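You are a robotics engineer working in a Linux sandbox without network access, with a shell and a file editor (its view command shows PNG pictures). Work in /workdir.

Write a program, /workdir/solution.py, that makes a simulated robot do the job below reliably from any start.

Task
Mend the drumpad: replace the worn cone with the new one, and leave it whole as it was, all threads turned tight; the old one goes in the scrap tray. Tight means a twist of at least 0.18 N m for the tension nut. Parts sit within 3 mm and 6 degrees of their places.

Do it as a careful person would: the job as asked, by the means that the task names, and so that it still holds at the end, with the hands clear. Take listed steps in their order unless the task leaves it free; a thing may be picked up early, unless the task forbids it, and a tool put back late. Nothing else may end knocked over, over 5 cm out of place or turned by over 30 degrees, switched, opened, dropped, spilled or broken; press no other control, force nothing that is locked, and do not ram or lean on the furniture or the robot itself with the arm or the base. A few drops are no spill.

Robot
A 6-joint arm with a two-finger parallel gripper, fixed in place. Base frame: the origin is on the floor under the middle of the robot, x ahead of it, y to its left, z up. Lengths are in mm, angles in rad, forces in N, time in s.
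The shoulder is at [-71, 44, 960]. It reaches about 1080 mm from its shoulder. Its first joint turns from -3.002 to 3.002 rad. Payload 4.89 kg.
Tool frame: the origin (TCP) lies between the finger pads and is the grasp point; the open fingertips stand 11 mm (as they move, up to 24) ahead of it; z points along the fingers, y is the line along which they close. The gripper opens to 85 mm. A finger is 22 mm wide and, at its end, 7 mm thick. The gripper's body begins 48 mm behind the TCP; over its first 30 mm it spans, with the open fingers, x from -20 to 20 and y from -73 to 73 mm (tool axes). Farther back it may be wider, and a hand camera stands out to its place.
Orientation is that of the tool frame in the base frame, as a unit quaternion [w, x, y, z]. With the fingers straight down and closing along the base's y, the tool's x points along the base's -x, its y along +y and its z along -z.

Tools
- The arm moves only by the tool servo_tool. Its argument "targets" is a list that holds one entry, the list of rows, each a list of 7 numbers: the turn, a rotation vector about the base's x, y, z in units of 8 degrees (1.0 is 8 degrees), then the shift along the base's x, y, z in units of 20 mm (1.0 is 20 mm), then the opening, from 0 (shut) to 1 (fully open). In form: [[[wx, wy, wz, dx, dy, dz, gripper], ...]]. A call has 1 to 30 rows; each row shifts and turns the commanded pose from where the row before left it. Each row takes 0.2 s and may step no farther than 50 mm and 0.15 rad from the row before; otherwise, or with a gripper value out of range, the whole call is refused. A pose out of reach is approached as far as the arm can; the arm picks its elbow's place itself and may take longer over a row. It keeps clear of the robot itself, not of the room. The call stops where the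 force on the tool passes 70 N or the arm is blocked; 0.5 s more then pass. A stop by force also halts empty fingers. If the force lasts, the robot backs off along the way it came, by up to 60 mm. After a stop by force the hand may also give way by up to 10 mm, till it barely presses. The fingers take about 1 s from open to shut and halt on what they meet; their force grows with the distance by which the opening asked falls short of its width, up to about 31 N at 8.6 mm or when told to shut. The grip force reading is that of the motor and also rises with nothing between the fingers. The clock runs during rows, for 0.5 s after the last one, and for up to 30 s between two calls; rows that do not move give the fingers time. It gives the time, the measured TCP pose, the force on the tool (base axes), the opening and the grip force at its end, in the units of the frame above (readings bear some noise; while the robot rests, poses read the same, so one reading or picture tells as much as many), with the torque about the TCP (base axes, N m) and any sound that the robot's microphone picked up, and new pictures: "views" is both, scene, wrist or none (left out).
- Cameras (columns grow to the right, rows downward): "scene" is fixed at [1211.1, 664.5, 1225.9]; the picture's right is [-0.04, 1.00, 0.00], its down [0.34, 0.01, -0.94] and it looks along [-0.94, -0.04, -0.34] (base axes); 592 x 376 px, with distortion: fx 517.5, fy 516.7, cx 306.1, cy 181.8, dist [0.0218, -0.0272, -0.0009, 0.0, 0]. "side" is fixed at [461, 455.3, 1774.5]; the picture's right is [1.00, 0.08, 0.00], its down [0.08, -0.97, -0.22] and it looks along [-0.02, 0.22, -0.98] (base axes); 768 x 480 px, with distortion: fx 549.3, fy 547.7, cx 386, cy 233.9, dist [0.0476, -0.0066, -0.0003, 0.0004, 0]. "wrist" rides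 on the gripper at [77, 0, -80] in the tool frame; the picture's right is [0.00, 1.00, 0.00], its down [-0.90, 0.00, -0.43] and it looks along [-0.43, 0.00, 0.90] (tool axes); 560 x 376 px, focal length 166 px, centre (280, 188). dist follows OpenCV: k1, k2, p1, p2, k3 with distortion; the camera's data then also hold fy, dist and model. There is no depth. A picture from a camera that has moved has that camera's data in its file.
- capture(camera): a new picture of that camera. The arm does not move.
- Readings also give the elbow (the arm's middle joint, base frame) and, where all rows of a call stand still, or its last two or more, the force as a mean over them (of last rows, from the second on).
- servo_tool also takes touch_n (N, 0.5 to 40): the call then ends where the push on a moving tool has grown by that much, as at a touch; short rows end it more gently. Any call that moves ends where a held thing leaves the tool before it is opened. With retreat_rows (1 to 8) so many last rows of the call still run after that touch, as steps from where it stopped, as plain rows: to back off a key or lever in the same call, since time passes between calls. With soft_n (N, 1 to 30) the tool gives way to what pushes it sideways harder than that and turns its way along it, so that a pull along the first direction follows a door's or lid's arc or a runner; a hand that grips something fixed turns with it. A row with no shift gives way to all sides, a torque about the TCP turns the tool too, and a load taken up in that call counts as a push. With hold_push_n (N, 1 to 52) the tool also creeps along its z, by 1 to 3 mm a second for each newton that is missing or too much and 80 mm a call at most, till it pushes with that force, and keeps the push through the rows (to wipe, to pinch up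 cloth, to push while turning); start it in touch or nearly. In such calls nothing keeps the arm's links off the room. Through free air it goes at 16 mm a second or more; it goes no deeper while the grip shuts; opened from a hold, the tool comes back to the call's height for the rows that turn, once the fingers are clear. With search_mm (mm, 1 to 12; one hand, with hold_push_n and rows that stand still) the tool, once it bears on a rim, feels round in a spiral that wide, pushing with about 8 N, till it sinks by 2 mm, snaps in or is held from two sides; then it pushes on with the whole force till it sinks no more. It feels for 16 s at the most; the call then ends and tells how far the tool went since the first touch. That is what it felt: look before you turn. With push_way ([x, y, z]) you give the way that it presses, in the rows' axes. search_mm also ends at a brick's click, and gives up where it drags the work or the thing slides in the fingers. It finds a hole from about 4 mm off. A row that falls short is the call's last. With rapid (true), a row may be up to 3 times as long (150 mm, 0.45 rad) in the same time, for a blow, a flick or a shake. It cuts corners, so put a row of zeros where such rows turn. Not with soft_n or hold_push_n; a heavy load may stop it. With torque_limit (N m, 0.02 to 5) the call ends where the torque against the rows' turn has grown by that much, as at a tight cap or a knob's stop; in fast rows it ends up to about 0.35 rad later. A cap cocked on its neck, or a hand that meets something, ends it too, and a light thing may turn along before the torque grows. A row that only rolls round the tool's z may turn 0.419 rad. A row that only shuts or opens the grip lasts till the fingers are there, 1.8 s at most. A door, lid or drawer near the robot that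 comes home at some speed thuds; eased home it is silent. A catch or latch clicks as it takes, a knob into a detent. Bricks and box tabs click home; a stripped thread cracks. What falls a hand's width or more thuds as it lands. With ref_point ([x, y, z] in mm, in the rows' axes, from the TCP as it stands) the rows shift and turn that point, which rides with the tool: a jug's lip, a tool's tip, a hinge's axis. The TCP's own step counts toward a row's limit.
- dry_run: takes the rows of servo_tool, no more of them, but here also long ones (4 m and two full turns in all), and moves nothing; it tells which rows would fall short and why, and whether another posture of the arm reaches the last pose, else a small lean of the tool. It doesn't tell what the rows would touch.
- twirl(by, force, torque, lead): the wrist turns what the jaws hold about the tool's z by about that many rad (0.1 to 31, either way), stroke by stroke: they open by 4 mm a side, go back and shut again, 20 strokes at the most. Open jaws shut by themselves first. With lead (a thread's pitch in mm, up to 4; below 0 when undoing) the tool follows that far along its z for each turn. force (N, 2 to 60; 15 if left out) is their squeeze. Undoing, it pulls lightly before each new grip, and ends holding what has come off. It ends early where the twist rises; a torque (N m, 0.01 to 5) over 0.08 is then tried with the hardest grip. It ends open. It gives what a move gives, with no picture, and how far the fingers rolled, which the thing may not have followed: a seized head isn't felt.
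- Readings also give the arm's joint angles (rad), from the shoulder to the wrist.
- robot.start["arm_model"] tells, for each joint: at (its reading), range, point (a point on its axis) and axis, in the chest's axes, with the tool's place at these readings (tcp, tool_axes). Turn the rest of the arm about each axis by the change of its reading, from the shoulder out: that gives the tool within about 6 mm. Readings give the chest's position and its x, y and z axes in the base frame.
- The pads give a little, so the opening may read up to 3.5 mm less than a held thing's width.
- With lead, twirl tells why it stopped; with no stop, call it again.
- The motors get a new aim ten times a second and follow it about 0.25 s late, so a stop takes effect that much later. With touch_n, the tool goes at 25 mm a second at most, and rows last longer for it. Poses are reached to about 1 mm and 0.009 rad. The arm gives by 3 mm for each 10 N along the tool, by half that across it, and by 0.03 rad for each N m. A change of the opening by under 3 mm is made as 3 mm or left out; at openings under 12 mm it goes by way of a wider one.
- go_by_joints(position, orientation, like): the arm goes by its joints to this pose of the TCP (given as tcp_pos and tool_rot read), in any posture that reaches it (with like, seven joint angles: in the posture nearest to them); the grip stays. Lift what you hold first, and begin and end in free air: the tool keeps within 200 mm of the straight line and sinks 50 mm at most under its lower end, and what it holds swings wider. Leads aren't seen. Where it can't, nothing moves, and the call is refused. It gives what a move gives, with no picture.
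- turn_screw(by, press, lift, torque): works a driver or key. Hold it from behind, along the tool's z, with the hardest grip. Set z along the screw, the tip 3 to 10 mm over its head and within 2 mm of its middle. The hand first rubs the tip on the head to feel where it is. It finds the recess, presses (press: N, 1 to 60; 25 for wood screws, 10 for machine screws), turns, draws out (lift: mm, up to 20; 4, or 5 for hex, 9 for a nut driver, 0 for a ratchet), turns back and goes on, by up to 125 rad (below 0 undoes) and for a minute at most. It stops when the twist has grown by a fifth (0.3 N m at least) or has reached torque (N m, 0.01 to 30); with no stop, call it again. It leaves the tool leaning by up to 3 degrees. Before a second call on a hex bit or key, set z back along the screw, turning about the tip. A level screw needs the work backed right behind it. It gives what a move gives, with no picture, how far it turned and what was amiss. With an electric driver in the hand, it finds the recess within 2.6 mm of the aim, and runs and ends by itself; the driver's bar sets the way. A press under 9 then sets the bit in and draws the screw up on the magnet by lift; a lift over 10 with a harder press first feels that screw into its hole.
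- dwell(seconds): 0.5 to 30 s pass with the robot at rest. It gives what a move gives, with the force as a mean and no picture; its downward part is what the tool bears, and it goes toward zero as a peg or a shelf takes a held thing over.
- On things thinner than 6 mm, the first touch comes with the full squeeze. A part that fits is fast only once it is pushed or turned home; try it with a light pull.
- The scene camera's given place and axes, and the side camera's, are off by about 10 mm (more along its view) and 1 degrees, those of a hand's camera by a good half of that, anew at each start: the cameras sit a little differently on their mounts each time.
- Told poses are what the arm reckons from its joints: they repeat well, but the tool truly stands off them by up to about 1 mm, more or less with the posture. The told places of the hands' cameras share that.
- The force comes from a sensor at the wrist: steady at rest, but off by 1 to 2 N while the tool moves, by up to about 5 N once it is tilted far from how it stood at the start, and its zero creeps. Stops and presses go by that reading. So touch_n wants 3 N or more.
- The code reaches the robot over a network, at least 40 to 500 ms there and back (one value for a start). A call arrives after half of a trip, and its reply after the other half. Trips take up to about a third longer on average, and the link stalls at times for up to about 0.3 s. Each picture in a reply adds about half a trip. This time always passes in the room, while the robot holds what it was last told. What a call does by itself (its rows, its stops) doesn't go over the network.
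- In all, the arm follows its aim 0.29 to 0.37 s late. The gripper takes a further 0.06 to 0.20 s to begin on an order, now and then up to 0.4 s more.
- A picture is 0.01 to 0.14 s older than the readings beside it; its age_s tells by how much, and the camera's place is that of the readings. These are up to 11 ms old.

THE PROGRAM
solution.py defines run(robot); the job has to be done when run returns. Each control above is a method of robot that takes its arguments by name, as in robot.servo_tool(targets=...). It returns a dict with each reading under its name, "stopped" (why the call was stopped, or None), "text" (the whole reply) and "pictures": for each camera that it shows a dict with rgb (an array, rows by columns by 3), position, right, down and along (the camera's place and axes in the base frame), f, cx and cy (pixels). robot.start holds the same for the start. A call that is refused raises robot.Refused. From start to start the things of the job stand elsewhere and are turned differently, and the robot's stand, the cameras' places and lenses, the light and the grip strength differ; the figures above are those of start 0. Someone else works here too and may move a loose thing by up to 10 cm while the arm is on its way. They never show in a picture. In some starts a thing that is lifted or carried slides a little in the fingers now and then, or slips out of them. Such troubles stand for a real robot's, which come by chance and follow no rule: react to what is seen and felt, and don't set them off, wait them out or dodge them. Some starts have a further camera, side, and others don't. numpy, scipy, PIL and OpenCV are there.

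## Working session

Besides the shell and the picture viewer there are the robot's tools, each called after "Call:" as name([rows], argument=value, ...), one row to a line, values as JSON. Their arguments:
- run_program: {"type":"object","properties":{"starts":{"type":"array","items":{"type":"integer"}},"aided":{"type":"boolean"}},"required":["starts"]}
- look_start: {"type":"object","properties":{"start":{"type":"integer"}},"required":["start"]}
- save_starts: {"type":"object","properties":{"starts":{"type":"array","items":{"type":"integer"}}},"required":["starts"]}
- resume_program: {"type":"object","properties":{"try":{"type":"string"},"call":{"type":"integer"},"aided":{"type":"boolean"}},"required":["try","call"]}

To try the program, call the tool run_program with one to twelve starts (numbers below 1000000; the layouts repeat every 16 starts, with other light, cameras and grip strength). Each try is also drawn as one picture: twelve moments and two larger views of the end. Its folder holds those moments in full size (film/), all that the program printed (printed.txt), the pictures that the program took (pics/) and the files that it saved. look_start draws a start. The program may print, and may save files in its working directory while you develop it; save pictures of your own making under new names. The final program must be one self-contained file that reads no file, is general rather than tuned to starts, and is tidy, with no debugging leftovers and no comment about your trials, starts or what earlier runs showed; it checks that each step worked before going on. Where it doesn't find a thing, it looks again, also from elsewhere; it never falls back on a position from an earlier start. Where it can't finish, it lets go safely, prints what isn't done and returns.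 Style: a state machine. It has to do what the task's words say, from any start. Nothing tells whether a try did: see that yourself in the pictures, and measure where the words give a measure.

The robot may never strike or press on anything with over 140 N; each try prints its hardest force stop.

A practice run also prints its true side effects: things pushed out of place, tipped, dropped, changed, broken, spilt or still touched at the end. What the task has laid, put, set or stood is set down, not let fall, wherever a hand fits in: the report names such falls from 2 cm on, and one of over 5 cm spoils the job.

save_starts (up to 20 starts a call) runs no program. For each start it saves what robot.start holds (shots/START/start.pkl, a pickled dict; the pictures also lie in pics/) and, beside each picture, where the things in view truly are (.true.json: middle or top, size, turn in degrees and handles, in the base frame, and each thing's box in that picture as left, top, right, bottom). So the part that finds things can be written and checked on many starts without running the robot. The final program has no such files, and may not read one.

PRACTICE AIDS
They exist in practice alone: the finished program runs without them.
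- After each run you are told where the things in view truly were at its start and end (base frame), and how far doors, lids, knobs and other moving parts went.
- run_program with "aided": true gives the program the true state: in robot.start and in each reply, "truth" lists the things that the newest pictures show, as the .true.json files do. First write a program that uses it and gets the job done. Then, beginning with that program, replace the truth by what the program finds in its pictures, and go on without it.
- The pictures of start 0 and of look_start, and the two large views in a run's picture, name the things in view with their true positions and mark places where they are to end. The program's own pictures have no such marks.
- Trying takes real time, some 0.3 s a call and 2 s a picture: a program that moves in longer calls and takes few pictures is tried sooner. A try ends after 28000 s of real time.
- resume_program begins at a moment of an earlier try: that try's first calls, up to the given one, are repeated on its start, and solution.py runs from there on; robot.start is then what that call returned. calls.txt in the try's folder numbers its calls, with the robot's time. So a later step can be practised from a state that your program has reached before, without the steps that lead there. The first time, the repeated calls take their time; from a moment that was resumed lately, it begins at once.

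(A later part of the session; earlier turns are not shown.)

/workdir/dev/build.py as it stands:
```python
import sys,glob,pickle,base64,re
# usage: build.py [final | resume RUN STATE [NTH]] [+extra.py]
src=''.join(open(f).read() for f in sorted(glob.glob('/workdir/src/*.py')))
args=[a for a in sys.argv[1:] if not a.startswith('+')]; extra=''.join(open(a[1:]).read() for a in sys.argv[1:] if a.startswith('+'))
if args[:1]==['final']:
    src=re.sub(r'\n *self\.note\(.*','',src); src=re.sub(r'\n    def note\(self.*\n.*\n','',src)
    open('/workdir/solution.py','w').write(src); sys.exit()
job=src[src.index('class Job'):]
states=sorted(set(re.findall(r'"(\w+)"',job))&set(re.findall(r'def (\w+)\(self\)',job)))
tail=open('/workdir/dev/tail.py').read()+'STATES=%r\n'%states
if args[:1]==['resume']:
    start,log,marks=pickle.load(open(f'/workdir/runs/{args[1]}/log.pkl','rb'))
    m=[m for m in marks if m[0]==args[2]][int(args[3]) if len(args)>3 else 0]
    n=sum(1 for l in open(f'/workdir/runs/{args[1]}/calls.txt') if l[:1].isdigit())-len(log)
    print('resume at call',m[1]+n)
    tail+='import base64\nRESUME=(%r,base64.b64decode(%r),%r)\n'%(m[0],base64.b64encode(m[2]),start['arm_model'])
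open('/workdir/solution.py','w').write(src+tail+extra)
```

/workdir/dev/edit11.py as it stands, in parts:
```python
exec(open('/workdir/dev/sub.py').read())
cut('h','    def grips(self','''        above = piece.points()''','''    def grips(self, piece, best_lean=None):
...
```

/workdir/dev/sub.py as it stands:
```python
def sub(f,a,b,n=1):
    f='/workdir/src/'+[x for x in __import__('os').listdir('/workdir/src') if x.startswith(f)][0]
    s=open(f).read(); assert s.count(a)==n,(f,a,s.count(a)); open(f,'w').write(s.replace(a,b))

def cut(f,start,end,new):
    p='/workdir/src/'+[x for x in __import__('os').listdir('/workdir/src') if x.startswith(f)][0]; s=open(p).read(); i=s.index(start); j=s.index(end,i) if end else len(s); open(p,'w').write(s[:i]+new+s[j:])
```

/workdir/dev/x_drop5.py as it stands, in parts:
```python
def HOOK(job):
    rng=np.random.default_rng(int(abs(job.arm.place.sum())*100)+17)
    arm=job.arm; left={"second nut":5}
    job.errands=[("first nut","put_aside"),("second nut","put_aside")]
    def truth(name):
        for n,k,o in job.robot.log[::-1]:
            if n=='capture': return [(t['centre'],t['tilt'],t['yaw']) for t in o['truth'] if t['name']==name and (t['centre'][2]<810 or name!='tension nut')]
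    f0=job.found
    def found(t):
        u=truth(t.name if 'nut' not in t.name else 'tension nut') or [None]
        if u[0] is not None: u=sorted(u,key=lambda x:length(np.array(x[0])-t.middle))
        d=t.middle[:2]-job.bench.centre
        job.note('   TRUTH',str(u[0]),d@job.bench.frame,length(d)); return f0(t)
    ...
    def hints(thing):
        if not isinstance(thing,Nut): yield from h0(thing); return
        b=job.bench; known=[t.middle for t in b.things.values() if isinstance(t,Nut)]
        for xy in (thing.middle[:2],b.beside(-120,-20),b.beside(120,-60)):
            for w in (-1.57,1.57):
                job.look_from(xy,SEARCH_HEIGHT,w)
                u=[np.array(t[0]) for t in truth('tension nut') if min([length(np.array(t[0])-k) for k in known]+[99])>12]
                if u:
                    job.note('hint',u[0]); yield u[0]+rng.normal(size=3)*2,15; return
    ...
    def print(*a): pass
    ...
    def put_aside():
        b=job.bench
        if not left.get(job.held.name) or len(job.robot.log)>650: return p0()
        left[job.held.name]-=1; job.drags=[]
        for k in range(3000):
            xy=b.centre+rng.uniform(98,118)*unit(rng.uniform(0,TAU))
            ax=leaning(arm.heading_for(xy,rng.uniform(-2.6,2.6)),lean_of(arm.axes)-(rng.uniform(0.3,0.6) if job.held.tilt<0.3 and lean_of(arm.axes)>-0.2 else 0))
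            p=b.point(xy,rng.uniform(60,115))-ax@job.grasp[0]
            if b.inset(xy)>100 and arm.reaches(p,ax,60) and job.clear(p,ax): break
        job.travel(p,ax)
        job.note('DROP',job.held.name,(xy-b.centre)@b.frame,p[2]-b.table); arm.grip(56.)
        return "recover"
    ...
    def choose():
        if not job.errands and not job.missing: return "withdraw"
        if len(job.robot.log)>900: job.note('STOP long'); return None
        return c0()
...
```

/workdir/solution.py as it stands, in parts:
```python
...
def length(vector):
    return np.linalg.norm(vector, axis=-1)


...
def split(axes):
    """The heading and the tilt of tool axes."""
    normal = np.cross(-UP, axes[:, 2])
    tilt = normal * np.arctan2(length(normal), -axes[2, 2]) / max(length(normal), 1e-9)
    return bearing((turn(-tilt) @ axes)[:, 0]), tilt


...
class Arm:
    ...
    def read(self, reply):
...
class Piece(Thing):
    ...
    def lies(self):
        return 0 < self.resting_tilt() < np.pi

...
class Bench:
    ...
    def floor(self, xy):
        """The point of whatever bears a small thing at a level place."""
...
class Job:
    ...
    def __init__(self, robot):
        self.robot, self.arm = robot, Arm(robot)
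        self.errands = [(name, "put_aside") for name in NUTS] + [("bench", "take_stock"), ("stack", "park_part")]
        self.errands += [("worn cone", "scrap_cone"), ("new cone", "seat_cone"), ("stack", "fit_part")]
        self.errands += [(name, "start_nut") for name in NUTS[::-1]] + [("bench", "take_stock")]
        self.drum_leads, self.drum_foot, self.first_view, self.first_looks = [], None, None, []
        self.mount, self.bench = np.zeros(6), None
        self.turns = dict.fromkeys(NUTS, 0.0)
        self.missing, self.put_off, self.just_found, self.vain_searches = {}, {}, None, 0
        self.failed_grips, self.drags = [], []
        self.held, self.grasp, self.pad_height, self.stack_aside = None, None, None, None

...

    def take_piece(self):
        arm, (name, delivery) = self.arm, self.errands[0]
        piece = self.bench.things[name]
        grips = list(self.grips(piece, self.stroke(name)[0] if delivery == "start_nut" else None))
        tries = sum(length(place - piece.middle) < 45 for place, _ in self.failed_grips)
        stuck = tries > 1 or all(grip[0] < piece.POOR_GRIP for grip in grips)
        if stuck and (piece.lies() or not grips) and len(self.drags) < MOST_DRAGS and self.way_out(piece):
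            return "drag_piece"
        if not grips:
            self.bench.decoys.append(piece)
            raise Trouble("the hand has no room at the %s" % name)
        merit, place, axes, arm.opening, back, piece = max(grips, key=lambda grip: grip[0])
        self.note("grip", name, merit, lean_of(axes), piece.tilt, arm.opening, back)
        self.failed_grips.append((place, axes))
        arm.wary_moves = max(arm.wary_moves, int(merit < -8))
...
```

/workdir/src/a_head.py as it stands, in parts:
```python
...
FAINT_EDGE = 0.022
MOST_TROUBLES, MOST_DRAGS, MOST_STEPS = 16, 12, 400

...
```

Call:
run_program(starts=[177,178,180,182,183,184], aided=true)

```text
start 177: the program ran to its end; ended at 2314 s after 901 calls; force stops 0; side effects: none; picture: runs/040_start177/film.png
truly, at the start (base frame, mm): new cone middle [805.0, 383.0, 758.0], turned 97.0 degrees; mesh head middle [865.0, 299.0, 800.0], turned 0.0 degrees; drum hoop middle [865.0, 310.0, 806.0], turned 0.0 degrees; tension nut middle [865.0, 399.0, 817.0], turned 0.0 degrees; tension nut middle [778.0, 249.0, 817.0], turned 0.0 degrees; tension nut middle [952.0, 249.0, 817.0], turned 0.0 degrees; scrap tray top [707.0, 295.0, 744.0], turned -95.0 degrees; scrap tray middle [707.0, 295.0, 755.0], turned -95.0 degrees
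truly, at the end (base frame, mm): new cone middle [801.0, 379.0, 758.0], turned 98.0 degrees; mesh head middle [865.0, 299.0, 800.0], turned 0.0 degrees; drum hoop middle [865.0, 309.0, 806.0], turned 0.0 degrees; tension nut middle [705.0, 398.0, 757.0], turned 125.0 degrees; tension nut middle [902.0, 388.0, 751.0], turned 13.0 degrees; tension nut middle [952.0, 249.0, 817.0], turned 1.0 degrees; scrap tray top [708.0, 300.0, 744.0], turned -91.0 degrees; scrap tray middle [708.0, 300.0, 755.0], turned -91.0 degrees; leaflet middle [906.0, 562.0, 873.0], turned 1.0 degrees

start 178: the program ran to its end; ended at 570 s after 220 calls; force stops 0; side effects: none; picture: runs/040_start178/film.png
truly, at the start (base frame, mm): new cone middle [531.0, 594.0, 758.0], turned -108.0 degrees; mesh head middle [400.0, 682.0, 800.0], turned 45.0 degrees; drum hoop middle [392.0, 690.0, 806.0], turned 45.0 degrees; tension nut middle [330.0, 752.0, 817.0], turned 45.0 degrees; tension nut middle [374.0, 585.0, 817.0], turned 45.0 degrees; tension nut middle [497.0, 708.0, 817.0], turned 45.0 degrees; scrap tray top [298.0, 585.0, 744.0], turned -55.0 degrees
truly, at the end (base frame, mm): new cone middle [531.0, 594.0, 758.0], turned -108.0 degrees; mesh head middle [400.0, 682.0, 800.0], turned 45.0 degrees; drum hoop middle [392.0, 690.0, 806.0], turned 45.0 degrees; tension nut middle [400.0, 511.0, 757.0], turned 9.0 degrees; tension nut middle [277.0, 550.0, 761.0], turned -34.0 degrees; tension nut middle [497.0, 708.0, 817.0], turned 45.0 degrees; scrap tray top [295.0, 582.0, 744.0], turned -56.0 degrees; scrap tray middle [295.0, 582.0, 755.0], turned -56.0 degrees; leaflet middle [193.0, 835.0, 873.0], turned 45.0 degrees

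start 180: the program ran to its end; ended at 702 s after 272 calls; force stops 0; side effects: none; picture: runs/040_start180/film.png
truly, at the start (base frame, mm): new cone middle [94.0, 673.0, 758.0], turned 68.0 degrees; mesh head middle [329.0, 752.0, 800.0], turned 45.0 degrees; drum hoop middle [321.0, 760.0, 806.0], turned 45.0 degrees; tension nut middle [259.0, 823.0, 817.0], turned 45.0 degrees; tension nut middle [304.0, 656.0, 817.0], turned 45.0 degrees; tension nut middle [426.0, 778.0, 817.0], turned 45.0 degrees; scrap tray top [231.0, 645.0, 744.0], turned 12.0 degrees; scrap tray middle [231.0, 645.0, 755.0], turned 12.0 degrees
truly, at the end (base frame, mm): new cone middle [94.0, 673.0, 758.0], turned 68.0 degrees; mesh head middle [329.0, 752.0, 800.0], turned 45.0 degrees; drum hoop middle [321.0, 760.0, 806.0], turned 45.0 degrees; tension nut middle [130.0, 604.0, 757.0], turned 112.0 degrees; tension nut middle [167.0, 786.0, 751.0], turned 36.0 degrees; tension nut middle [426.0, 778.0, 817.0], turned 45.0 degrees; scrap tray top [233.0, 639.0, 744.0], turned 12.0 degrees; scrap tray middle [233.0, 639.0, 755.0], turned 12.0 degrees; leaflet middle [118.0, 922.0, 873.0], turned 44.0 degrees

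start 182: the program ran to its end; ended at 933 s after 356 calls; force stops 0; side effects: none; picture: runs/040_start182/film.png
truly, at the start (base frame, mm): new cone middle [113.0, 553.0, 758.0], turned 103.0 degrees; mesh head middle [294.0, 717.0, 800.0], turned 45.0 degrees; drum hoop middle [286.0, 725.0, 806.0], turned 45.0 degrees; tension nut middle [223.0, 788.0, 817.0], turned 45.0 degrees; tension nut middle [268.0, 620.0, 817.0], turned 45.0 degrees; tension nut middle [391.0, 743.0, 817.0], turned 45.0 degrees; scrap tray top [263.0, 534.0, 744.0], turned -53.0 degrees; leaflet middle [112.0, 882.0, 873.0], turned 42.0 degrees; scrap tray middle [263.0, 534.0, 755.0], turned -53.0 degrees
truly, at the end (base frame, mm): new cone middle [113.0, 553.0, 758.0], turned 103.0 degrees; mesh head middle [294.0, 717.0, 800.0], turned 45.0 degrees; drum hoop middle [286.0, 725.0, 806.0], turned 45.0 degrees; tension nut middle [153.0, 698.0, 757.0], turned 147.0 degrees; tension nut middle [524.0, 767.0, 757.0], turned -129.0 degrees; tension nut middle [391.0, 743.0, 817.0], turned 45.0 degrees; scrap tray top [263.0, 534.0, 744.0], turned -53.0 degrees; scrap tray middle [263.0, 534.0, 755.0], turned -53.0 degrees; leaflet middle [112.0, 882.0, 873.0], turned 42.0 degrees

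start 183: the program ran to its end; ended at 1359 s after 624 calls; force stops 0; side effects: none; picture: runs/040_start183/film.png
truly, at the start (base frame, mm): new cone middle [242.0, 654.0, 758.0], turned 168.0 degrees; mesh head middle [365.0, 788.0, 800.0], turned 45.0 degrees; drum hoop middle [357.0, 796.0, 806.0], turned 45.0 degrees; tension nut middle [294.0, 858.0, 817.0], turned 45.0 degrees; tension nut middle [339.0, 691.0, 817.0], turned 45.0 degrees; tension nut middle [461.0, 814.0, 817.0], turned 45.0 degrees; scrap tray top [372.0, 638.0, 744.0], turned -51.0 degrees
truly, at the end (base frame, mm): new cone middle [242.0, 654.0, 758.0], turned 168.0 degrees; mesh head middle [365.0, 788.0, 800.0], turned 45.0 degrees; drum hoop middle [357.0, 796.0, 806.0], turned 45.0 degrees; tension nut middle [235.0, 728.0, 757.0], turned 170.0 degrees; tension nut middle [431.0, 867.0, 751.0], turned 110.0 degrees; tension nut middle [461.0, 814.0, 817.0], turned 44.0 degrees; scrap tray top [372.0, 638.0, 744.0], turned -51.0 degrees; scrap tray middle [372.0, 638.0, 755.0], turned -51.0 degrees; leaflet middle [183.0, 932.0, 873.0], turned 46.0 degrees

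start 184: the program ran to its end; ended at 324 s after 133 calls; force stops 0; side effects: pad nut2 on the floor; picture: runs/040_start184/film.png
truly, at the start (base frame, mm): new cone middle [296.0, 629.0, 758.0], turned 159.0 degrees; mesh head middle [435.0, 646.0, 800.0], turned 45.0 degrees; drum hoop middle [427.0, 654.0, 806.0], turned 45.0 degrees; tension nut middle [365.0, 717.0, 817.0], turned 45.0 degrees; tension nut middle [410.0, 550.0, 817.0], turned 45.0 degrees; tension nut middle [532.0, 672.0, 817.0], turned 45.0 degrees; scrap tray top [404.0, 473.0, 744.0], turned -104.0 degrees
truly, at the end (base frame, mm): new cone middle [296.0, 629.0, 758.0], turned 159.0 degrees; mesh head middle [435.0, 646.0, 800.0], turned 45.0 degrees; drum hoop middle [427.0, 654.0, 806.0], turned 45.0 degrees; tension nut middle [455.0, 787.0, 757.0], turned 51.0 degrees; tension nut middle [647.0, 175.0, 17.0], turned -178.0 degrees; tension nut middle [532.0, 672.0, 817.0], turned 45.0 degrees; scrap tray top [404.0, 473.0, 744.0], turned -104.0 degrees; scrap tray middle [404.0, 473.0, 755.0], turned -104.0 degrees
```

```bash
cd /workdir; for d in runs/040_start*; do echo "== $d"; grep -E 'DROP|TRUTH| grip | drag |touched|!!|STOP' $d/notes.txt | grep -v 'first nut' | cut -c1-118 | sed 's/second nut //' | head -34; done
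```

```text
== runs/040_start177
  63 #30    TRUTH ([805.0, 383.0, 758.0], 0, 97.0) [-60.369  84.665] 103.984
 246 #82 DROP [-28.519 101.91 ] 119.816
 274 #94    TRUTH ([834.0, 398.0, 751.0], 76, -107.0) [-31.621  99.109] 104.031
 274 #94 drag [833.556 397.793 750.868] -1.017 [-16.824  27.22    0.   ] -0.17 [ 0.     0.    18.485] 40.21
 298 #100 touched [0.209 0.055 6.59 ]
 316 #110    TRUTH ([834.0, 398.0, 751.0], 76, -107.0) [-31.337  98.883] 103.73
 316 #110 drag [833.84  397.567 750.868] -1.017 [-16.824  27.22    0.   ] -0.0 [ 0.     0.    18.485] 38.688
 340 #115 touched [-0.088 -0.359  0.312]
 362 #126    TRUTH ([833.0, 398.0, 751.0], 76, -107.0) [-32.479  99.089] 104.276
 362 #126 drag [832.699 397.775 750.868] -1.017 [-0.96  31.986  0.   ] -0.17 [ 0.     0.    18.485] 40.21
 377 #129 touched [ 0.134  0.271 -0.71 ]
 403 #140    TRUTH ([833.0, 398.0, 751.0], 76, -107.0) [-32.939  99.676] 104.977
 403 #140 drag [832.24  398.362 750.868] -1.017 [-0.96  31.986  0.   ] 0.17 [ 0.     0.    18.485] 40.21
 426 #147 touched [ 0.367 -0.061 -0.71 ]
 448 #158    TRUTH ([832.0, 399.0, 751.0], 76, -107.0) [-33.136 100.04 ] 105.385
 448 #158 drag [832.043 398.727 750.868] -0.987 [-1.919 31.942  0.   ] 0.17 [ 0.     0.    18.485] 40.21
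 468 #163 touched [-0.448  1.617  3.89 ]
 489 #174    TRUTH ([832.0, 399.0, 751.0], 76, -107.0) [-33.138 100.085] 105.429
 489 #174 drag [832.041 398.772 750.868] -1.017 [-0.96  31.986  0.   ] -0.34 [ 0.     0.    18.485] 41.011
 503 #177 touched [-0.294  1.486  3.889]
 530 #189    TRUTH ([832.0, 399.0, 751.0], 76, -107.0) [-33.143 100.089] 105.434
 530 #189 drag [832.036 398.776 750.868] -0.987 [-1.919 31.942  0.   ] -0.17 [ 0.     0.    18.485] 40.21
 547 #192 touched [-0.974 -0.633  6.69 ]
 565 #202    TRUTH ([832.0, 399.0, 751.0], 76, -107.0) [-32.976 100.146] 105.436
 565 #202 drag [832.203 398.833 750.868] -0.987 [-1.919 31.942  0.   ] -0.17 [ 0.     0.    18.485] 40.21
 580 #205 touched [-0.666  1.391  5.79 ]
 603 #216    TRUTH ([832.0, 399.0, 751.0], 76, -107.0) [-33.047 100.106] 105.419
 603 #216 drag [832.132 398.792 750.868] -1.017 [-0.96  31.986  0.   ] 0.34 [ 0.     0.    18.485] 41.011
 625 #221 touched [ 0.507  0.342 -0.711]
 647 #232    TRUTH ([832.0, 399.0, 751.0], 76, -107.0) [-33.33  100.977] 106.336
 647 #232 drag [831.85  399.664 750.868] -0.987 [-17.633  26.704   0.   ] -0.0 [ 0.     0.    18.485] 38.688
 669 #236 touched [-0.561 -0.394  2.012]
 691 #247    TRUTH ([832.0, 400.0, 751.0], 76, -107.0) [-33.862 101.049] 106.571
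 691 #247 drag [831.319 399.736 750.868] -1.017 [-16.824  27.22    0.   ] -0.17 [ 0.     0.    18.485] 40.21
== runs/040_start178
 205 #69 DROP [ 33.673 107.28 ] 113.227
 232 #81    TRUTH ([356.0, 815.0, 751.0], 76, 130.0) [ 62.887 124.985] 139.914
 232 #81 grip -13.692 -0.0 1.33 44.0 [ 0.     0.    25.306]
 256 #92 DROP [112.678  30.048] 131.335
 280 #104    TRUTH ([478.0, 773.0, 757.0], 180, 21.0) [119.231   9.8  ] 119.633
 280 #104 grip -2.144 -0.0 3.142 46.0 [ 0.     0.    16.062]
 296 #109 DROP [ 10.893 104.551] 140.805
 359 #137    TRUTH ([411.0, 811.0, 751.0], 76, 62.0) [99.489 83.417] 129.833
 359 #137 grip -12.101 -0.0 1.33 44.0 [ 0.     0.    25.306]
 383 #145 DROP [-100.802    2.788] 121.959
 423 #165    TRUTH ([433.0, 830.0, 751.0], 76, 79.0) [128.646  81.072] 152.061
 423 #165 grip -0.445 -0.3 1.33 46.0 [ 0.     0.    27.134]
 450 #173 DROP [  5.192 100.736] 129.202
 476 #185    TRUTH ([258.0, 700.0, 751.0], 76, 33.0) [-87.999 113.239] 143.412
 476 #185 grip -2.213 -0.0 1.33 44.0 [ 0.     0.    25.306]
 535 #200 grip 11.914 -0.95 1.33 46.0 [ 0.     0.    29.311]
== runs/040_start180
 216 #75 DROP [63.852 97.407] 123.677
 243 #87    TRUTH ([245.0, 862.0, 757.0], 180, 10.0) [ 17.392 137.258] 138.356
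 243 #87 grip 3.619 -0.0 3.142 46.0 [ 0.     0.    16.062]
 264 #93 DROP [-19.397 109.339] 138.846
 291 #105    TRUTH ([183.0, 757.0, 751.0], 76, 146.0) [-100.471  106.718] 146.571
 291 #105 grip 1.227 -0.3 1.33 46.0 [ 0.     0.    27.134]
 321 #117 DROP [-67.     75.411] 128.037
 348 #129    TRUTH ([220.0, 871.0, 751.0], 77, 125.0) [  6.238 161.221] 161.342
 348 #129 grip -13.156 -0.0 1.33 44.0 [ 0.     0.    25.306]
 372 #136 DROP [-69.534  84.259] 129.154
 397 #148    TRUTH ([234.0, 747.0, 751.0], 77, 25.0) [-70.741  63.303] 94.929
 397 #148 drag [235.79  747.667 752.068] -4.089 [-25.977 -18.687   0.   ] -0.0 [0. 0. 6.] 51.173
 413 #151 touched [ 0.313  0.294 -1.273]
 438 #162    TRUTH ([226.0, 739.0, 751.0], 76, -93.0) [-82.223  63.231] 103.724
 438 #162 drag [227.717 739.503 752.068] -3.897 [-30.647  -9.206   0.   ] -0.34 [-15.537  -3.854  45.252] 53.496
 462 #167 touched [-0.591 -0.502 -1.496]
 483 #178    TRUTH ([222.0, 734.0, 751.0], 77, -117.0) [-88.441  62.189] 108.117
 483 #178 drag [224.053 734.372 752.068] -3.797 [-29.575 -12.219   0.   ] 0.17 [0. 0. 6.] 52.695
 499 #181 touched [-0.16   0.248 -1.595]
 523 #192    TRUTH ([219.0, 728.0, 751.0], 76, -119.0) [-94.623  60.904] 112.529
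 523 #192 grip -10.8 0.3 1.33 46.0 [ 0.     0.    28.907]
 545 #201 DROP [-86.314  50.677] 126.399
 570 #213    TRUTH ([233.0, 722.0, 757.0], 180, -81.0) [-89.954  46.297] 101.169
 570 #213 grip -25.26 0.7 3.142 46.0 [-29.982   7.569  36.712]
 624 #237    TRUTH ([128.0, 601.0, 751.0], 76, 98.0) [-249.655   34.665] 252.051
 624 #237 grip 10.36 -0.62 1.33 46.0 [ 0.     0.    28.673]
 638 #243 !! take_piece Trouble('a move ended early: stopped in row 5: the held thing left the tool; the commanded pos
 666 #254    TRUTH ([128.0, 598.0, 751.0], 76, 101.0) [-252.379   32.98 ] 254.525
 666 #254 grip 10.355 -0.62 1.33 46.0 [ 0.     0.    28.673]
== runs/040_start182
 210 #75 DROP [78.35  77.183] 122.465
 236 #87    TRUTH ([318.0, 821.0, 751.0], 77, -101.0) [90.649 56.725] 106.934
 236 #87 drag [317.441 821.392 751.268] -0.464 [26.704 17.633  0.   ] -0.0 [0. 0. 6.] 51.173
 256 #91 touched [ 0.372  0.517 -1.073]
 293 #110    TRUTH ([324.0, 825.0, 753.0], 90, -114.0) [97.04  54.864] 111.475
 293 #110 grip -23.943 -0.0 1.571 52.0 [ 0.    0.   23.06]
 317 #121 DROP [-59.028  96.272] 127.616
 344 #133    TRUTH ([77.0, 688.0, 757.0], 180, -167.0) [-174.567  132.929] 219.417
 344 #133 grip 10.928 0.62 3.142 46.0 [ 0.     0.    24.882]
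 366 #143 DROP [84.543 61.057] 132.06
 393 #155    TRUTH ([418.0, 775.0, 751.0], 77, 156.0) [128.57  -46.771] 136.813
 393 #155 drag [417.476 775.107 751.268] 0.915 [31.722 -4.205  0.   ] -0.17 [0. 0. 6.] 52.695
 411 #158 touched [-0.024  0.084 -1.295]
 434 #169    TRUTH ([424.0, 771.0, 751.0], 76, -177.0) [129.448 -53.996] 140.258
 434 #169 grip -22.643 0.7 1.33 44.0 [ 23.939 -19.573  36.712]
 460 #178 DROP [100.325  17.776] 119.496
 503 #198    TRUTH ([350.0, 805.0, 757.0], 180, 85.0) [101.768  22.965] 104.327
 503 #198 grip -35.38 -0.0 3.142 46.0 [ 0.     0.    16.062]
 523 #204 !! take_piece Trouble('the grip on the reads 0.0 mm')
 561 #223    TRUTH ([404.0, 794.0, 757.0], 180, 80.0) [131.635 -23.548] 133.724
 570 #227 grip 2.154 -0.0 3.142 46.0 [ 0.     0.    16.062]
 588 #233 DROP [83.418 82.929] 113.361
 615 #245    TRUTH ([292.0, 834.0, 757.0], 180, 172.0) [80.895 84.622] 117.068
 615 #245 grip 4.1 -0.0 3.142 46.0 [ 0.     0.    16.062]
 661 #260 grip 11.379 0.7 3.142 46.0 [ 0.     0.    25.767]
 711 #274 grip 13.971 0.7 3.142 46.0 [ 0.     0.    25.767]
 766 #296 grip 13.975 0.7 3.142 46.0 [ 0.     0.    25.767]
 816 #310 grip 13.979 0.7 3.142 46.0 [ 0.     0.    25.767]
 869 #324 grip 10.41 -0.62 1.571 46.0 [ 0.     0.    27.731]
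 904 #340 grip 13.975 -0.84 1.571 46.0 [ 0.     0.    28.269]
== runs/040_start183
 204 #71 DROP [100.779  -7.876] 130.384
 228 #83    TRUTH ([440.0, 875.0, 751.0], 76, 96.0) [114.552   7.814] 114.818
 228 #83 drag [440.856 874.657 751.668] 0.07 [ 28.764 -14.023   0.   ] 0.34 [0. 0. 6.] 53.496
 245 #86 touched [ 0.769  0.084 -1.696]
 266 #97    TRUTH ([436.0, 869.0, 751.0], 77, 103.0) [107.247   5.898] 107.409
 266 #97 drag [437.051 868.134 751.668] 0.06 [ 28.622 -14.309   0.   ] 0.34 [0. 0. 6.] 53.496
 281 #100 touched [0.307 0.167 2.804]
 300 #111    TRUTH ([436.0, 869.0, 751.0], 77, 103.0) [107.093   6.036] 107.263
 300 #111 drag [436.845 868.122 751.668] 0.03 [31.986  0.96   0.   ] -0.34 [0. 0. 6.] 53.496
 313 #114 touched [ 0.145 -0.125  6.104]
 334 #125    TRUTH ([436.0, 869.0, 751.0], 77, 103.0) [107.1     6.392] 107.29
 334 #125 drag [436.598 868.379 751.668] 0.0 [ 27.713 -16.      0.   ] -0.34 [0. 0. 6.] 53.496
 349 #128 touched [1.095 0.749 1.204]
 374 #140    TRUTH ([436.0, 869.0, 751.0], 77, 103.0) [106.929   6.168] 107.106
 374 #140 drag [436.636 868.099 751.668] 0.03 [31.986  0.96   0.   ] 0.34 [0. 0. 6.] 53.496
 392 #144 touched [0.213 0.289 6.404]
 408 #154    TRUTH ([436.0, 869.0, 751.0], 77, 103.0) [107.188   5.69 ] 107.339
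 408 #154 drag [437.157 867.946 751.668] 0.06 [ 28.622 -14.309   0.   ] 0.34 [0. 0. 6.] 53.496
 425 #157 touched [-0.399  0.155  3.804]
 445 #168    TRUTH ([436.0, 869.0, 751.0], 77, 103.0) [107.024   6.038] 107.194
 445 #168 drag [436.794 868.075 751.668] 0.03 [31.986  0.96   0.   ] -0.34 [0. 0. 6.] 53.496
 457 #171 touched [ 0.296 -0.478  6.104]
 478 #182    TRUTH ([436.0, 869.0, 751.0], 77, 103.0) [107.16    6.186] 107.339
 478 #182 drag [436.786 868.276 751.668] 0.03 [ 28.18  -15.162   0.   ] -0.34 [0. 0. 6.] 53.496
 490 #185 touched [0.311 0.502 1.104]
 515 #197    TRUTH ([436.0, 869.0, 751.0], 77, 103.0) [107.336   6.225] 107.516
 515 #197 drag [436.882 868.428 751.668] 0.03 [ 28.18  -15.162   0.   ] 0.34 [0. 0. 6.] 53.496
 531 #200 touched [ 0.119  0.679 -1.496]
 553 #211    TRUTH ([434.0, 868.0, 751.0], 77, 106.0) [105.338   8.134] 105.652
 553 #211 drag [434.12  868.363 751.668] 0.04 [31.974  1.28   0.   ] -0.34 [0. 0. 6.] 53.496
 564 #214 touched [-0.32  -0.68   6.104]
 585 #225    TRUTH ([434.0, 868.0, 751.0], 77, 106.0) [104.773   7.532] 105.043
 585 #225 drag [434.147 867.538 751.668] 0.1 [ 29.172 -13.153   0.   ] 0.34 [0. 0. 6.] 53.496
 599 #228 touched [ 0.513 -0.248 -1.396]
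== runs/040_start184
 202 #72 DROP [-88.801 -47.213] 132.302
 236 #91    TRUTH ([319.0, 481.0, 751.0], 76, 166.0) [-198.573  -35.903] 201.793
 236 #91 grip -1.589 -0.0 1.33 44.0 [ 0.     0.    25.306]
 248 #96 DROP [-83.858 -67.521] 133.091
 324 #133 STOP not found
```

```bash
cd /workdir; python - <<'E'
exec(open('dev/sub.py').read())
sub('h','''        if stuck and (piece.lies() or not grips)''','''        if stuck and self.can_wait(piece):
            return "wait_for_room"
        if stuck and (piece.lies() or not grips)''')
sub('h','''    def take_piece(self):
''','''    def can_wait(self, piece):
        """Whether a piece is a nut on the table close by the drum, with the hoop still to come off."""
        by_drum = length(piece.middle[:2] - self.bench.centre) < 130 and self.bench.floor(piece.middle)[2] == self.bench.table
        return isinstance(piece, Nut) and by_drum and piece.name not in self.waited and ("stack", "park_part") in self.errands

    def wait_for_room(self):
        errand = self.errands.pop(0)
        print("The %s is hard to get at and waits until the hoop is off." % errand[0])
        self.errands.insert(self.errands.index(("stack", "fit_part")), errand)
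        self.waited.append(errand[0])
        self.failed_grips = []
        return "choose"

    def take_piece(self):
''')
sub('h','self.failed_grips, self.drags = [], []','self.failed_grips, self.drags, self.waited = [], [], []')
s=open('dev/x_drop5.py').read()
s=s.replace('left={"second nut":5}','left={"second nut":4}').replace('''    job.errands=[("first nut","put_aside"),("second nut","put_aside")]\n''','')
s=s.replace('or len(job.robot.log)>650','or job.waited').replace('len(job.robot.log)>900','len(job.robot.log)>1100')
s=s.replace('if not isinstance(thing,Nut): yield','if not isinstance(thing,Nut) or thing.name!="second nut": yield')
s=s.replace('''        if not job.errands and not job.missing: return "withdraw"''','''        if job.errands[:1]==[("third nut","start_nut")] or (job.errands[:1]==[("bench","take_stock")] and not job.waited): return "withdraw"''')
open('dev/x_drop6.py','w').write(s)
E
python dev/build.py +dev/x_drop6.py; python -c "import ast;ast.parse(open('/workdir/solution.py').read())"; grep -n '^STATES' solution.py | grep -c wait_for_room
```

```text
1
```

Call:
run_program(starts=[177,183,179,182], aided=true)

```text
start 177: the program ran to its end; ended at 975 s after 358 calls; force stops 0; side effects: none; picture: runs/041_start177/film.png
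truly, at the start (base frame, mm): new cone middle [805.0, 383.0, 758.0], turned 97.0 degrees; mesh head middle [865.0, 299.0, 800.0], turned 0.0 degrees; drum hoop middle [865.0, 310.0, 806.0], turned 0.0 degrees; tension nut middle [865.0, 399.0, 817.0], turned 0.0 degrees; tension nut middle [778.0, 249.0, 817.0], turned 0.0 degrees; tension nut middle [952.0, 249.0, 817.0], turned 0.0 degrees; scrap tray top [707.0, 295.0, 744.0], turned -95.0 degrees; scrap tray middle [707.0, 295.0, 755.0], turned -95.0 degrees
truly, at the end (base frame, mm): new cone middle [866.0, 298.0, 779.0], turned 107.0 degrees; mesh head middle [864.0, 298.0, 800.0], turned 0.0 degrees; drum hoop middle [866.0, 310.0, 806.0], turned 0.0 degrees; tension nut middle [735.0, 399.0, 757.0], turned 127.0 degrees; tension nut middle [636.0, 390.0, 757.0], turned 87.0 degrees; tension nut middle [776.0, 169.0, 757.0], turned 88.0 degrees; worn cone middle [709.0, 293.0, 762.0], turned 28.0 degrees; scrap tray top [707.0, 295.0, 744.0], turned -95.0 degrees; scrap tray middle [707.0, 295.0, 755.0], turned -95.0 degrees; leaflet middle [906.0, 562.0, 873.0], turned 1.0 degrees

start 183: the program ran to its end; ended at 720 s after 309 calls; force stops 0; side effects: none; picture: runs/041_start183/film.png
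truly, at the start (base frame, mm): new cone middle [242.0, 654.0, 758.0], turned 168.0 degrees; mesh head middle [365.0, 788.0, 800.0], turned 45.0 degrees; drum hoop middle [357.0, 796.0, 806.0], turned 45.0 degrees; tension nut middle [294.0, 858.0, 817.0], turned 45.0 degrees; tension nut middle [339.0, 691.0, 817.0], turned 45.0 degrees; tension nut middle [461.0, 814.0, 817.0], turned 45.0 degrees; scrap tray top [372.0, 638.0, 744.0], turned -51.0 degrees
truly, at the end (base frame, mm): new cone middle [365.0, 787.0, 779.0], turned 122.0 degrees; mesh head middle [365.0, 787.0, 800.0], turned 45.0 degrees; drum hoop middle [358.0, 796.0, 806.0], turned 45.0 degrees; tension nut middle [235.0, 728.0, 757.0], turned 170.0 degrees; tension nut middle [226.0, 658.0, 757.0], turned 117.0 degrees; tension nut middle [495.0, 688.0, 757.0], turned 133.0 degrees; worn cone middle [373.0, 637.0, 762.0], turned -11.0 degrees; scrap tray top [372.0, 638.0, 744.0], turned -51.0 degrees; scrap tray middle [372.0, 638.0, 755.0], turned -51.0 degrees; leaflet middle [183.0, 932.0, 873.0], turned 46.0 degrees

start 179: the program ran to its end; ended at 1224 s after 428 calls; force stops 0; side effects: none; picture: runs/041_start179/film.png
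truly, at the start (base frame, mm): new cone middle [182.0, 789.0, 758.0], turned 122.0 degrees; mesh head middle [365.0, 788.0, 800.0], turned 45.0 degrees; drum hoop middle [357.0, 796.0, 806.0], turned 45.0 degrees; tension nut middle [294.0, 858.0, 817.0], turned 45.0 degrees; tension nut middle [339.0, 691.0, 817.0], turned 45.0 degrees; tension nut middle [461.0, 814.0, 817.0], turned 45.0 degrees; scrap tray top [276.0, 625.0, 744.0], turned 171.0 degrees; scrap tray middle [276.0, 625.0, 755.0], turned 171.0 degrees
truly, at the end (base frame, mm): new cone middle [365.0, 788.0, 779.0], turned 125.0 degrees; mesh head middle [364.0, 787.0, 800.0], turned 45.0 degrees; drum hoop middle [357.0, 796.0, 806.0], turned 45.0 degrees; tension nut middle [234.0, 828.0, 757.0], turned 124.0 degrees; tension nut middle [230.0, 751.0, 757.0], turned 80.0 degrees; tension nut middle [386.0, 648.0, 757.0], turned 76.0 degrees; worn cone middle [280.0, 625.0, 762.0], turned 121.0 degrees; scrap tray top [276.0, 625.0, 744.0], turned 171.0 degrees; scrap tray middle [276.0, 625.0, 755.0], turned 171.0 degrees; leaflet middle [137.0, 952.0, 873.0], turned 48.0 degrees

start 182: the program ran to its end; ended at 697 s after 296 calls; force stops 0; side effects: none; picture: runs/041_start182/film.png
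truly, at the start (base frame, mm): new cone middle [113.0, 553.0, 758.0], turned 103.0 degrees; mesh head middle [294.0, 717.0, 800.0], turned 45.0 degrees; drum hoop middle [286.0, 725.0, 806.0], turned 45.0 degrees; tension nut middle [223.0, 788.0, 817.0], turned 45.0 degrees; tension nut middle [268.0, 620.0, 817.0], turned 45.0 degrees; tension nut middle [391.0, 743.0, 817.0], turned 45.0 degrees; scrap tray top [263.0, 534.0, 744.0], turned -53.0 degrees; leaflet middle [112.0, 882.0, 873.0], turned 42.0 degrees; scrap tray middle [263.0, 534.0, 755.0], turned -53.0 degrees
truly, at the end (base frame, mm): new cone middle [294.0, 717.0, 779.0], turned 97.0 degrees; mesh head middle [294.0, 716.0, 800.0], turned 45.0 degrees; drum hoop middle [287.0, 725.0, 806.0], turned 45.0 degrees; tension nut middle [154.0, 698.0, 757.0], turned 149.0 degrees; tension nut middle [136.0, 632.0, 757.0], turned -105.0 degrees; tension nut middle [443.0, 707.0, 757.0], turned 135.0 degrees; worn cone middle [262.0, 533.0, 762.0], turned -48.0 degrees; scrap tray top [263.0, 534.0, 744.0], turned -53.0 degrees; scrap tray middle [263.0, 534.0, 755.0], turned -53.0 degrees; leaflet middle [112.0, 882.0, 873.0], turned 42.0 degrees
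```

```bash
cd /workdir; for d in runs/041_start*; do echo "== $d"; grep -E 'DROP|TRUTH| grip | drag |touched|!!|STOP|wait_for|part aside|park_part|fit_part' $d/notes.txt | cut -c1-118 | head -40; done
```

```text
== runs/041_start177
  63 #30    TRUTH ([805.0, 383.0, 758.0], 0, 97.0) [-60.194  84.79 ] 103.984
 251 #84 DROP second nut [-28.308 101.969] 120.398
 280 #96    TRUTH ([830.0, 401.0, 751.0], 76, -35.0) [-35.179 102.344] 108.221
 280 #96 > wait_for_room second nut
 514 #172 part aside [ 159.907 -140.106] []
 538 #182 > park_part stack
 557 #190 grip worn cone 13.99 -0.0 0.0 50.0 [ 0.    0.   29.11]
 591 #207 grip new cone -25.443 -0.65 0.0 50.0 [ 0.     0.    38.377]
 629 #219    TRUTH ([801.0, 383.0, 758.0], 0, 99.0) [-64.944  84.043] 106.212
 629 #219 grip new cone -5.386 -0.35 0.0 50.0 [ 0.     0.    37.163]
 670 #238 drag [829.806 401.043 750.868] -1.441 [-31.73   -4.148   0.   ] -0.0 [0. 0. 6.] 51.173
 694 #243 touched [ 0.288 -0.789  3.827]
 722 #255    TRUTH ([830.0, 401.0, 751.0], 76, -35.0) [-35.395 102.368] 108.314
 722 #255 drag [829.59  401.067 750.868] -1.471 [-31.84   -3.195   0.   ] -0.0 [0. 0. 6.] 51.173
 742 #258 touched [-0.604 -0.267 -0.873]
 765 #269    TRUTH ([818.0, 402.0, 751.0], 76, -9.0) [-47.036 103.333] 113.535
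 765 #269 grip second nut -18.281 -0.0 1.33 28.0 [ 0.     0.    29.999]
 780 #272 !! take_piece Trouble('the fingers met something on their way down')
 809 #283    TRUTH ([818.0, 402.0, 751.0], 76, -9.0) [-46.995 103.17 ] 113.37
 818 #287 grip second nut -22.026 0.5 1.33 44.0 [ 0.     0.    30.639]
 855 #302 grip second nut 8.705 -0.3 1.33 46.0 [ 0.     0.    27.134]
 880 #315 grip second nut 9.119 -0.62 1.33 46.0 [ 0.     0.    28.673]
 942 #343 > fit_part stack
== runs/041_start179
 231 #69 DROP second nut [80.305 58.588] 133.49
 264 #82    TRUTH ([398.0, 875.0, 751.0], 76, -74.0) [84.04  37.793] 92.147
 264 #82 > wait_for_room second nut
 370 #118 part aside [ 184.093 -126.924] []
 398 #130 > park_part stack
 416 #138 grip worn cone 13.98 -0.0 0.0 50.0 [ 0.    0.   29.11]
 451 #154 grip new cone 13.972 -0.0 0.0 50.0 [ 0.    0.   33.61]
 489 #171 drag [397.864 873.955 751.268] 0.332 [-31.413   6.1     0.   ] -0.17 [0. 0. 6.] 52.695
 508 #174 touched [ 0.405  0.182 -1.095]
 532 #185    TRUTH ([361.0, 878.0, 751.0], 76, -75.0) [60.536 65.488] 89.181
 532 #185 drag [361.667 876.988 751.268] 0.332 [-31.413   6.1     0.   ] 0.17 [0. 0. 6.] 52.695
 549 #188 touched [ 0.428  0.08  -0.895]
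 575 #199    TRUTH ([361.0, 878.0, 751.0], 76, -75.0) [60.551 65.764] 89.394
 575 #199 drag [361.482 877.194 751.268] 0.332 [-31.413   6.1     0.   ] 0.17 [0. 0. 6.] 52.695
 596 #204 touched [ 0.157  0.492 -0.995]
 621 #215    TRUTH ([334.0, 876.0, 751.0], 76, -70.0) [39.989 83.602] 92.674
 621 #215 drag [334.326 875.321 751.268] 0.454 [-26.526  17.899   0.   ] -0.17 [0. 0. 6.] 52.695
 645 #220 touched [-0.2    0.283 -1.195]
 669 #231    TRUTH ([334.0, 876.0, 751.0], 76, -70.0) [40.129 83.938] 93.037
 669 #231 drag [334.188 875.657 751.268] 0.454 [-26.526  17.899   0.   ] 0.17 [0. 0. 6.] 52.695
 685 #234 touched [-0.346  0.068 -0.995]
 710 #245    TRUTH ([334.0, 875.0, 751.0], 76, -70.0) [39.893 83.548] 92.584
 710 #245 drag [334.296 875.215 751.268] 0.454 [-26.526  17.899   0.   ] -0.17 [0. 0. 6.] 52.695
 734 #250 touched [-0.496  0.594 -0.895]
 759 #261    TRUTH ([331.0, 880.0, 751.0], 77, -71.0) [40.658 89.   ] 97.847
 759 #261 drag [330.99  879.617 751.268] 0.584 [-28.622  14.309   0.   ] 0.34 [0. 0. 6.] 53.496
 775 #264 touched [ 0.769  0.66  -0.996]
 802 #275    TRUTH ([330.0, 880.0, 751.0], 77, -71.0) [40.279 89.377] 98.034
 802 #275 drag [330.456 879.617 751.268] 0.564 [-28.33   14.879   0.   ] 0.17 [0. 0. 6.] 52.695
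 817 #278 touched [-0.269 -0.503 -1.195]
 843 #289    TRUTH ([326.0, 885.0, 751.0], 76, -93.0) [40.203 95.609] 103.718
 843 #289 drag [326.004 883.978 751.268] 0.685 [-29.928  11.327   0.   ] 0.17 [0. 0. 6.] 52.695
 861 #292 touched [ 0.919  0.382 -1.195]
 884 #303    TRUTH ([319.0, 883.0, 751.0], 76, -167.0) [33.56  98.205] 103.781
 884 #303 drag [319.465 881.129 753.   ] 1.147 [-29.172  13.153   0.   ] 0.17 [0. 0. 6.] 50.622
 899 #306 touched [ 1.007 -0.487  0.778]
 924 #317    TRUTH ([309.0, 887.0, 751.0], 76, 169.0) [ 26.293 113.03 ] 116.048
 924 #317 grip second nut -37.654 0.3 1.571 46.0 [ 0.     0.    27.964]
 944 #324 !! take_piece Trouble('the fingers met something on their way down')
 975 #335    TRUTH ([309.0, 887.0, 751.0], 76, 169.0) [ 26.286 113.638] 116.639
== runs/041_start182
 213 #76 DROP second nut [78.053 77.484] 123.713
 276 #104    TRUTH ([346.0, 794.0, 757.0], 180, -161.0) [91.224 18.45 ] 93.071
 276 #104 > wait_for_room second nut
 364 #136 part aside [212.216 -27.646] []
 384 #146 > park_part stack
 402 #156 grip worn cone 13.984 -0.0 0.0 50.0 [ 0.    0.   29.11]
 433 #172 grip new cone 13.981 -0.0 0.0 50.0 [ 0.    0.   33.61]
 467 #190 grip second nut -5.346 -0.0 3.142 46.0 [ 0.     0.    16.062]
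 525 #207 grip second nut 13.342 0.7 3.142 46.0 [ 0.     0.    25.767]
 566 #223 grip second nut 8.987 -0.62 1.571 46.0 [ 0.     0.    27.731]
 602 #243 grip second nut 10.919 -0.62 1.571 46.0 [ 0.     0.    27.731]
 626 #259 grip second nut 12.313 -0.72 1.571 46.0 [ 0.     0.    28.031]
 670 #282 > fit_part stack
== runs/041_start183
 212 #80 DROP second nut [100.775  -7.924] 130.572
 236 #92    TRUTH ([466.0, 988.0, 751.0], 76, -157.0) [213.234  69.557] 224.292
 236 #92 grip second nut -24.481 -0.72 1.33 46.0 [ 0.     0.    28.974]
 260 #100 DROP second nut [-102.377   -1.56 ] 128.501
 299 #120    TRUTH ([272.0, 700.0, 757.0], 180, 63.0) [-127.872    3.905] 127.931
 299 #120 grip second nut 5.064 0.62 3.142 46.0 [ 0.     0.    24.882]
 320 #128 DROP second nut [106.119  20.526] 134.44
 345 #140    TRUTH ([426.0, 877.0, 757.0], 180, 112.0) [106.47   19.991] 108.331
 345 #140 > wait_for_room second nut
 433 #171 part aside [ 183.688 -127.509] []
 452 #180 > park_part stack
 471 #190 grip worn cone 13.982 -0.0 0.0 50.0 [ 0.    0.   29.11]
 500 #205 grip new cone 13.988 -0.0 0.0 50.0 [ 0.    0.   33.61]
 532 #222 grip second nut -11.478 -0.3 3.142 46.0 [ 0.     0.    17.721]
 585 #238 grip second nut 13.558 0.7 3.142 46.0 [ 0.     0.    25.767]
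 616 #253 grip second nut 9.436 -0.62 1.571 46.0 [ 0.     0.    27.731]
 651 #271 grip second nut 12.316 -0.72 1.571 46.0 [ 0.     0.    28.031]
 691 #294 > fit_part stack
```

```bash
cd /workdir; sed -i 's/MOST_TROUBLES, MOST_DRAGS, MOST_STEPS = 16, 12, 400/MOST_TROUBLES, MOST_DRAGS, MOST_STEPS = 16, 20, 400/' src/a_head.py; rm -rf src_v9; cp -r src src_v9; python dev/build.py final; cat > dev/lint.py <<'E'
import ast,re,collections
src=open('/workdir/solution.py').read(); t=ast.parse(src)
loads=collections.Counter()
for n in ast.walk(t):
    if isinstance(n,ast.Name) and isinstance(n.ctx,ast.Load): loads[n.id]+=1
    if isinstance(n,ast.Attribute) and isinstance(n.ctx,ast.Load): loads[n.attr]+=1
    if isinstance(n,ast.Constant) and isinstance(n.value,str): loads[n.value]+=1
for n in ast.walk(t):
    if isinstance(n,(ast.FunctionDef,ast.ClassDef)) and not loads[n.name] and not n.name.startswith('__') and n.name!='run': print('unused def',n.name)
    if isinstance(n,ast.Attribute) and isinstance(n.ctx,ast.Store) and not loads[n.attr]: print('unused attr',n.attr,n.lineno)
    if isinstance(n,ast.Name) and isinstance(n.ctx,ast.Store) and not loads[n.id] and n.id!='_': print('unused name',n.id,n.lineno)
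    if isinstance(n,ast.alias) and not loads[(n.asname or n.name).split('.')[0]]: print('unused import',n.name)
    if isinstance(n,ast.FunctionDef):
        L={x.id for x in ast.walk(n) if isinstance(x,ast.Name) and isinstance(x.ctx,ast.Load)}
        for x in ast.walk(n):
            if isinstance(x,ast.Name) and isinstance(x.ctx,ast.Store) and x.id not in L and x.id!='_': print('unused local',n.name,x.id,x.lineno)
        for a in n.args.args:
            if a.arg not in L and a.arg!='self': print('unused arg',n.name,a.arg)
import builtins,symtable
top={s.get_name() for s in symtable.symtable(src,'s','exec').get_symbols() if s.is_assigned() or s.is_imported() or s.is_namespace()}
def walk(tb):
    for s in tb.get_symbols():
        if s.is_global() and s.is_referenced() and s.get_name() not in top and not hasattr(builtins,s.get_name()): print('undefined',tb.get_name(),s.get_name())
    for c in tb.get_children(): walk(c)
walk(symtable.symtable(src,'s','exec'))
for i,l in enumerate(src.split('\n'),1):
    if len(l)>132: print(i,len(l),l.strip())
print([w for w in re.findall(r'(?i)\b(note|truth|trial|debug|start \d+|open\(|pickle|todo)\b',src)])
E
python dev/lint.py
```

```text
unused arg seen_from values
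unused arg rings values
unused arg contour eye
unused arg contour eye
458 138 return sum(contrast(kind, *(shifted(light, way * (radius + k * gap)) for k in (-1, 0, 1))) for way in unit(all_round(24)) / step) / 24
724 134 """The resting pose near a place that matches best, with its score. Upside down, a nut is much like another's round shadow."""
805 143 fit = PoseFit(self.own_rings(), views, self.middle, self.axes, self.middle if pivot is None else pivot, spread).refine((2.5, 1.5, 1.2))
835 141 scores = np.array([sum(circle_score(view, places, z + height - MESH_HEIGHT, radius, "line", gap) for view in views) for z in levels])
844 141 """The grasps on the wall, each with its flaw: the camera is not over an ear, or the fingers slant, worst if that dips the camera."""
846 133 heading, tip = angle + side * np.pi / 2, at(np.mean(self.WALL) * unit(angle), PINCH_HEIGHT - MESH_HEIGHT - fingertips(0))
931 133 self.left, self.front, self.right = (find_edge(views, self.centre, self.table, self.back + k * np.pi / 2) for k in (1, 2, 3))
933 138 tints = [(np.log(view.sample(view.rgb, ring) + 12) - view.sample(view.light, ring)[..., None])[view.sees(ring)] for view in views]
1039 135 return [*(self.centre + 118 * unit(self.back + all_round(9))), *(self.beside(x, self.foot - 25) for x in (-160, -85, 85, 160))]
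1066 143 """A thing's pose near a place, with its score. A cone may be propped up, and its colour counts, apart from the sensor's in the cup."""
1079 141 return next((thing for thing in self.things.values() if thing.colour and np.sum(self.tinted(view, thing.colour) & near) > 300), None)
1097 135 holders = [(self.floor(self.things[name].middle), half) for name, half in (("stack", 66), ("tray", 36)) if name in self.things]
1150 139 for z in self.bench.table + np.arange(CARRY_HEIGHT if self.held and not self.missing else TRAVEL_HEIGHT, SAFE_HEIGHT + 60, 10):
1318 149 return sorted([sighting for sighting in found if not self.bench.rules_out(sighting[0])] + [(thing, -1.0)], key=lambda sighting: -sighting[1])
1345 137 views = self.look_past_known(xy, SEARCH_HEIGHT - 30 * self.vain_searches, np.array([-1.57, 1.57]) + 0.5 * self.vain_searches)
1393 149 loose = [thing for thing in bench.things.values() if length(thing.middle[:2] - bench.centre) > SHELL_RADIUS and thing.name not in self.turns]
1501 144 if bench.gaps(target + at(np.linspace(-0.5, 0.5, 15)[:, None] * opening * unit(heading + np.pi / 2), 0.0), skip, True).min() < -0.5:
1510 144 flaws = flaw + 14 * abs(lean - leans[0]) + 0.7 * abs(opening - piece.OPENING) + 25 * repeats(self.failed_grips, place, axes)
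1531 135 """Poses in which the shut fingertips bear on a piece, with the place of the touch across them, their room and the way back."""
1544 140 room = min(room, self.room(place + shift / 2, axes, 0.0, skip, True), self.way_in(piece, place + shift, axes, 0.0, skip)[0])
1715 134 fine = [self.arm.reaches(*pose, 16) and self.room(*pose, TURNING_OPENING, (name, "stack", "shell")) > 9 for pose in poses]
1837 135 flaws = 16 * flaw + 9 * repeats(self.failed_grips, *pose) + (2 * abs(wrap(seat.way - self.bench.back)) if seat else 14)
1895 141 seeds = [load.posed(middles[index], axes[index]) for index in (len(sags) // 2, np.argmax(load.outline_scores(views, middles, axes)))]
[]
```

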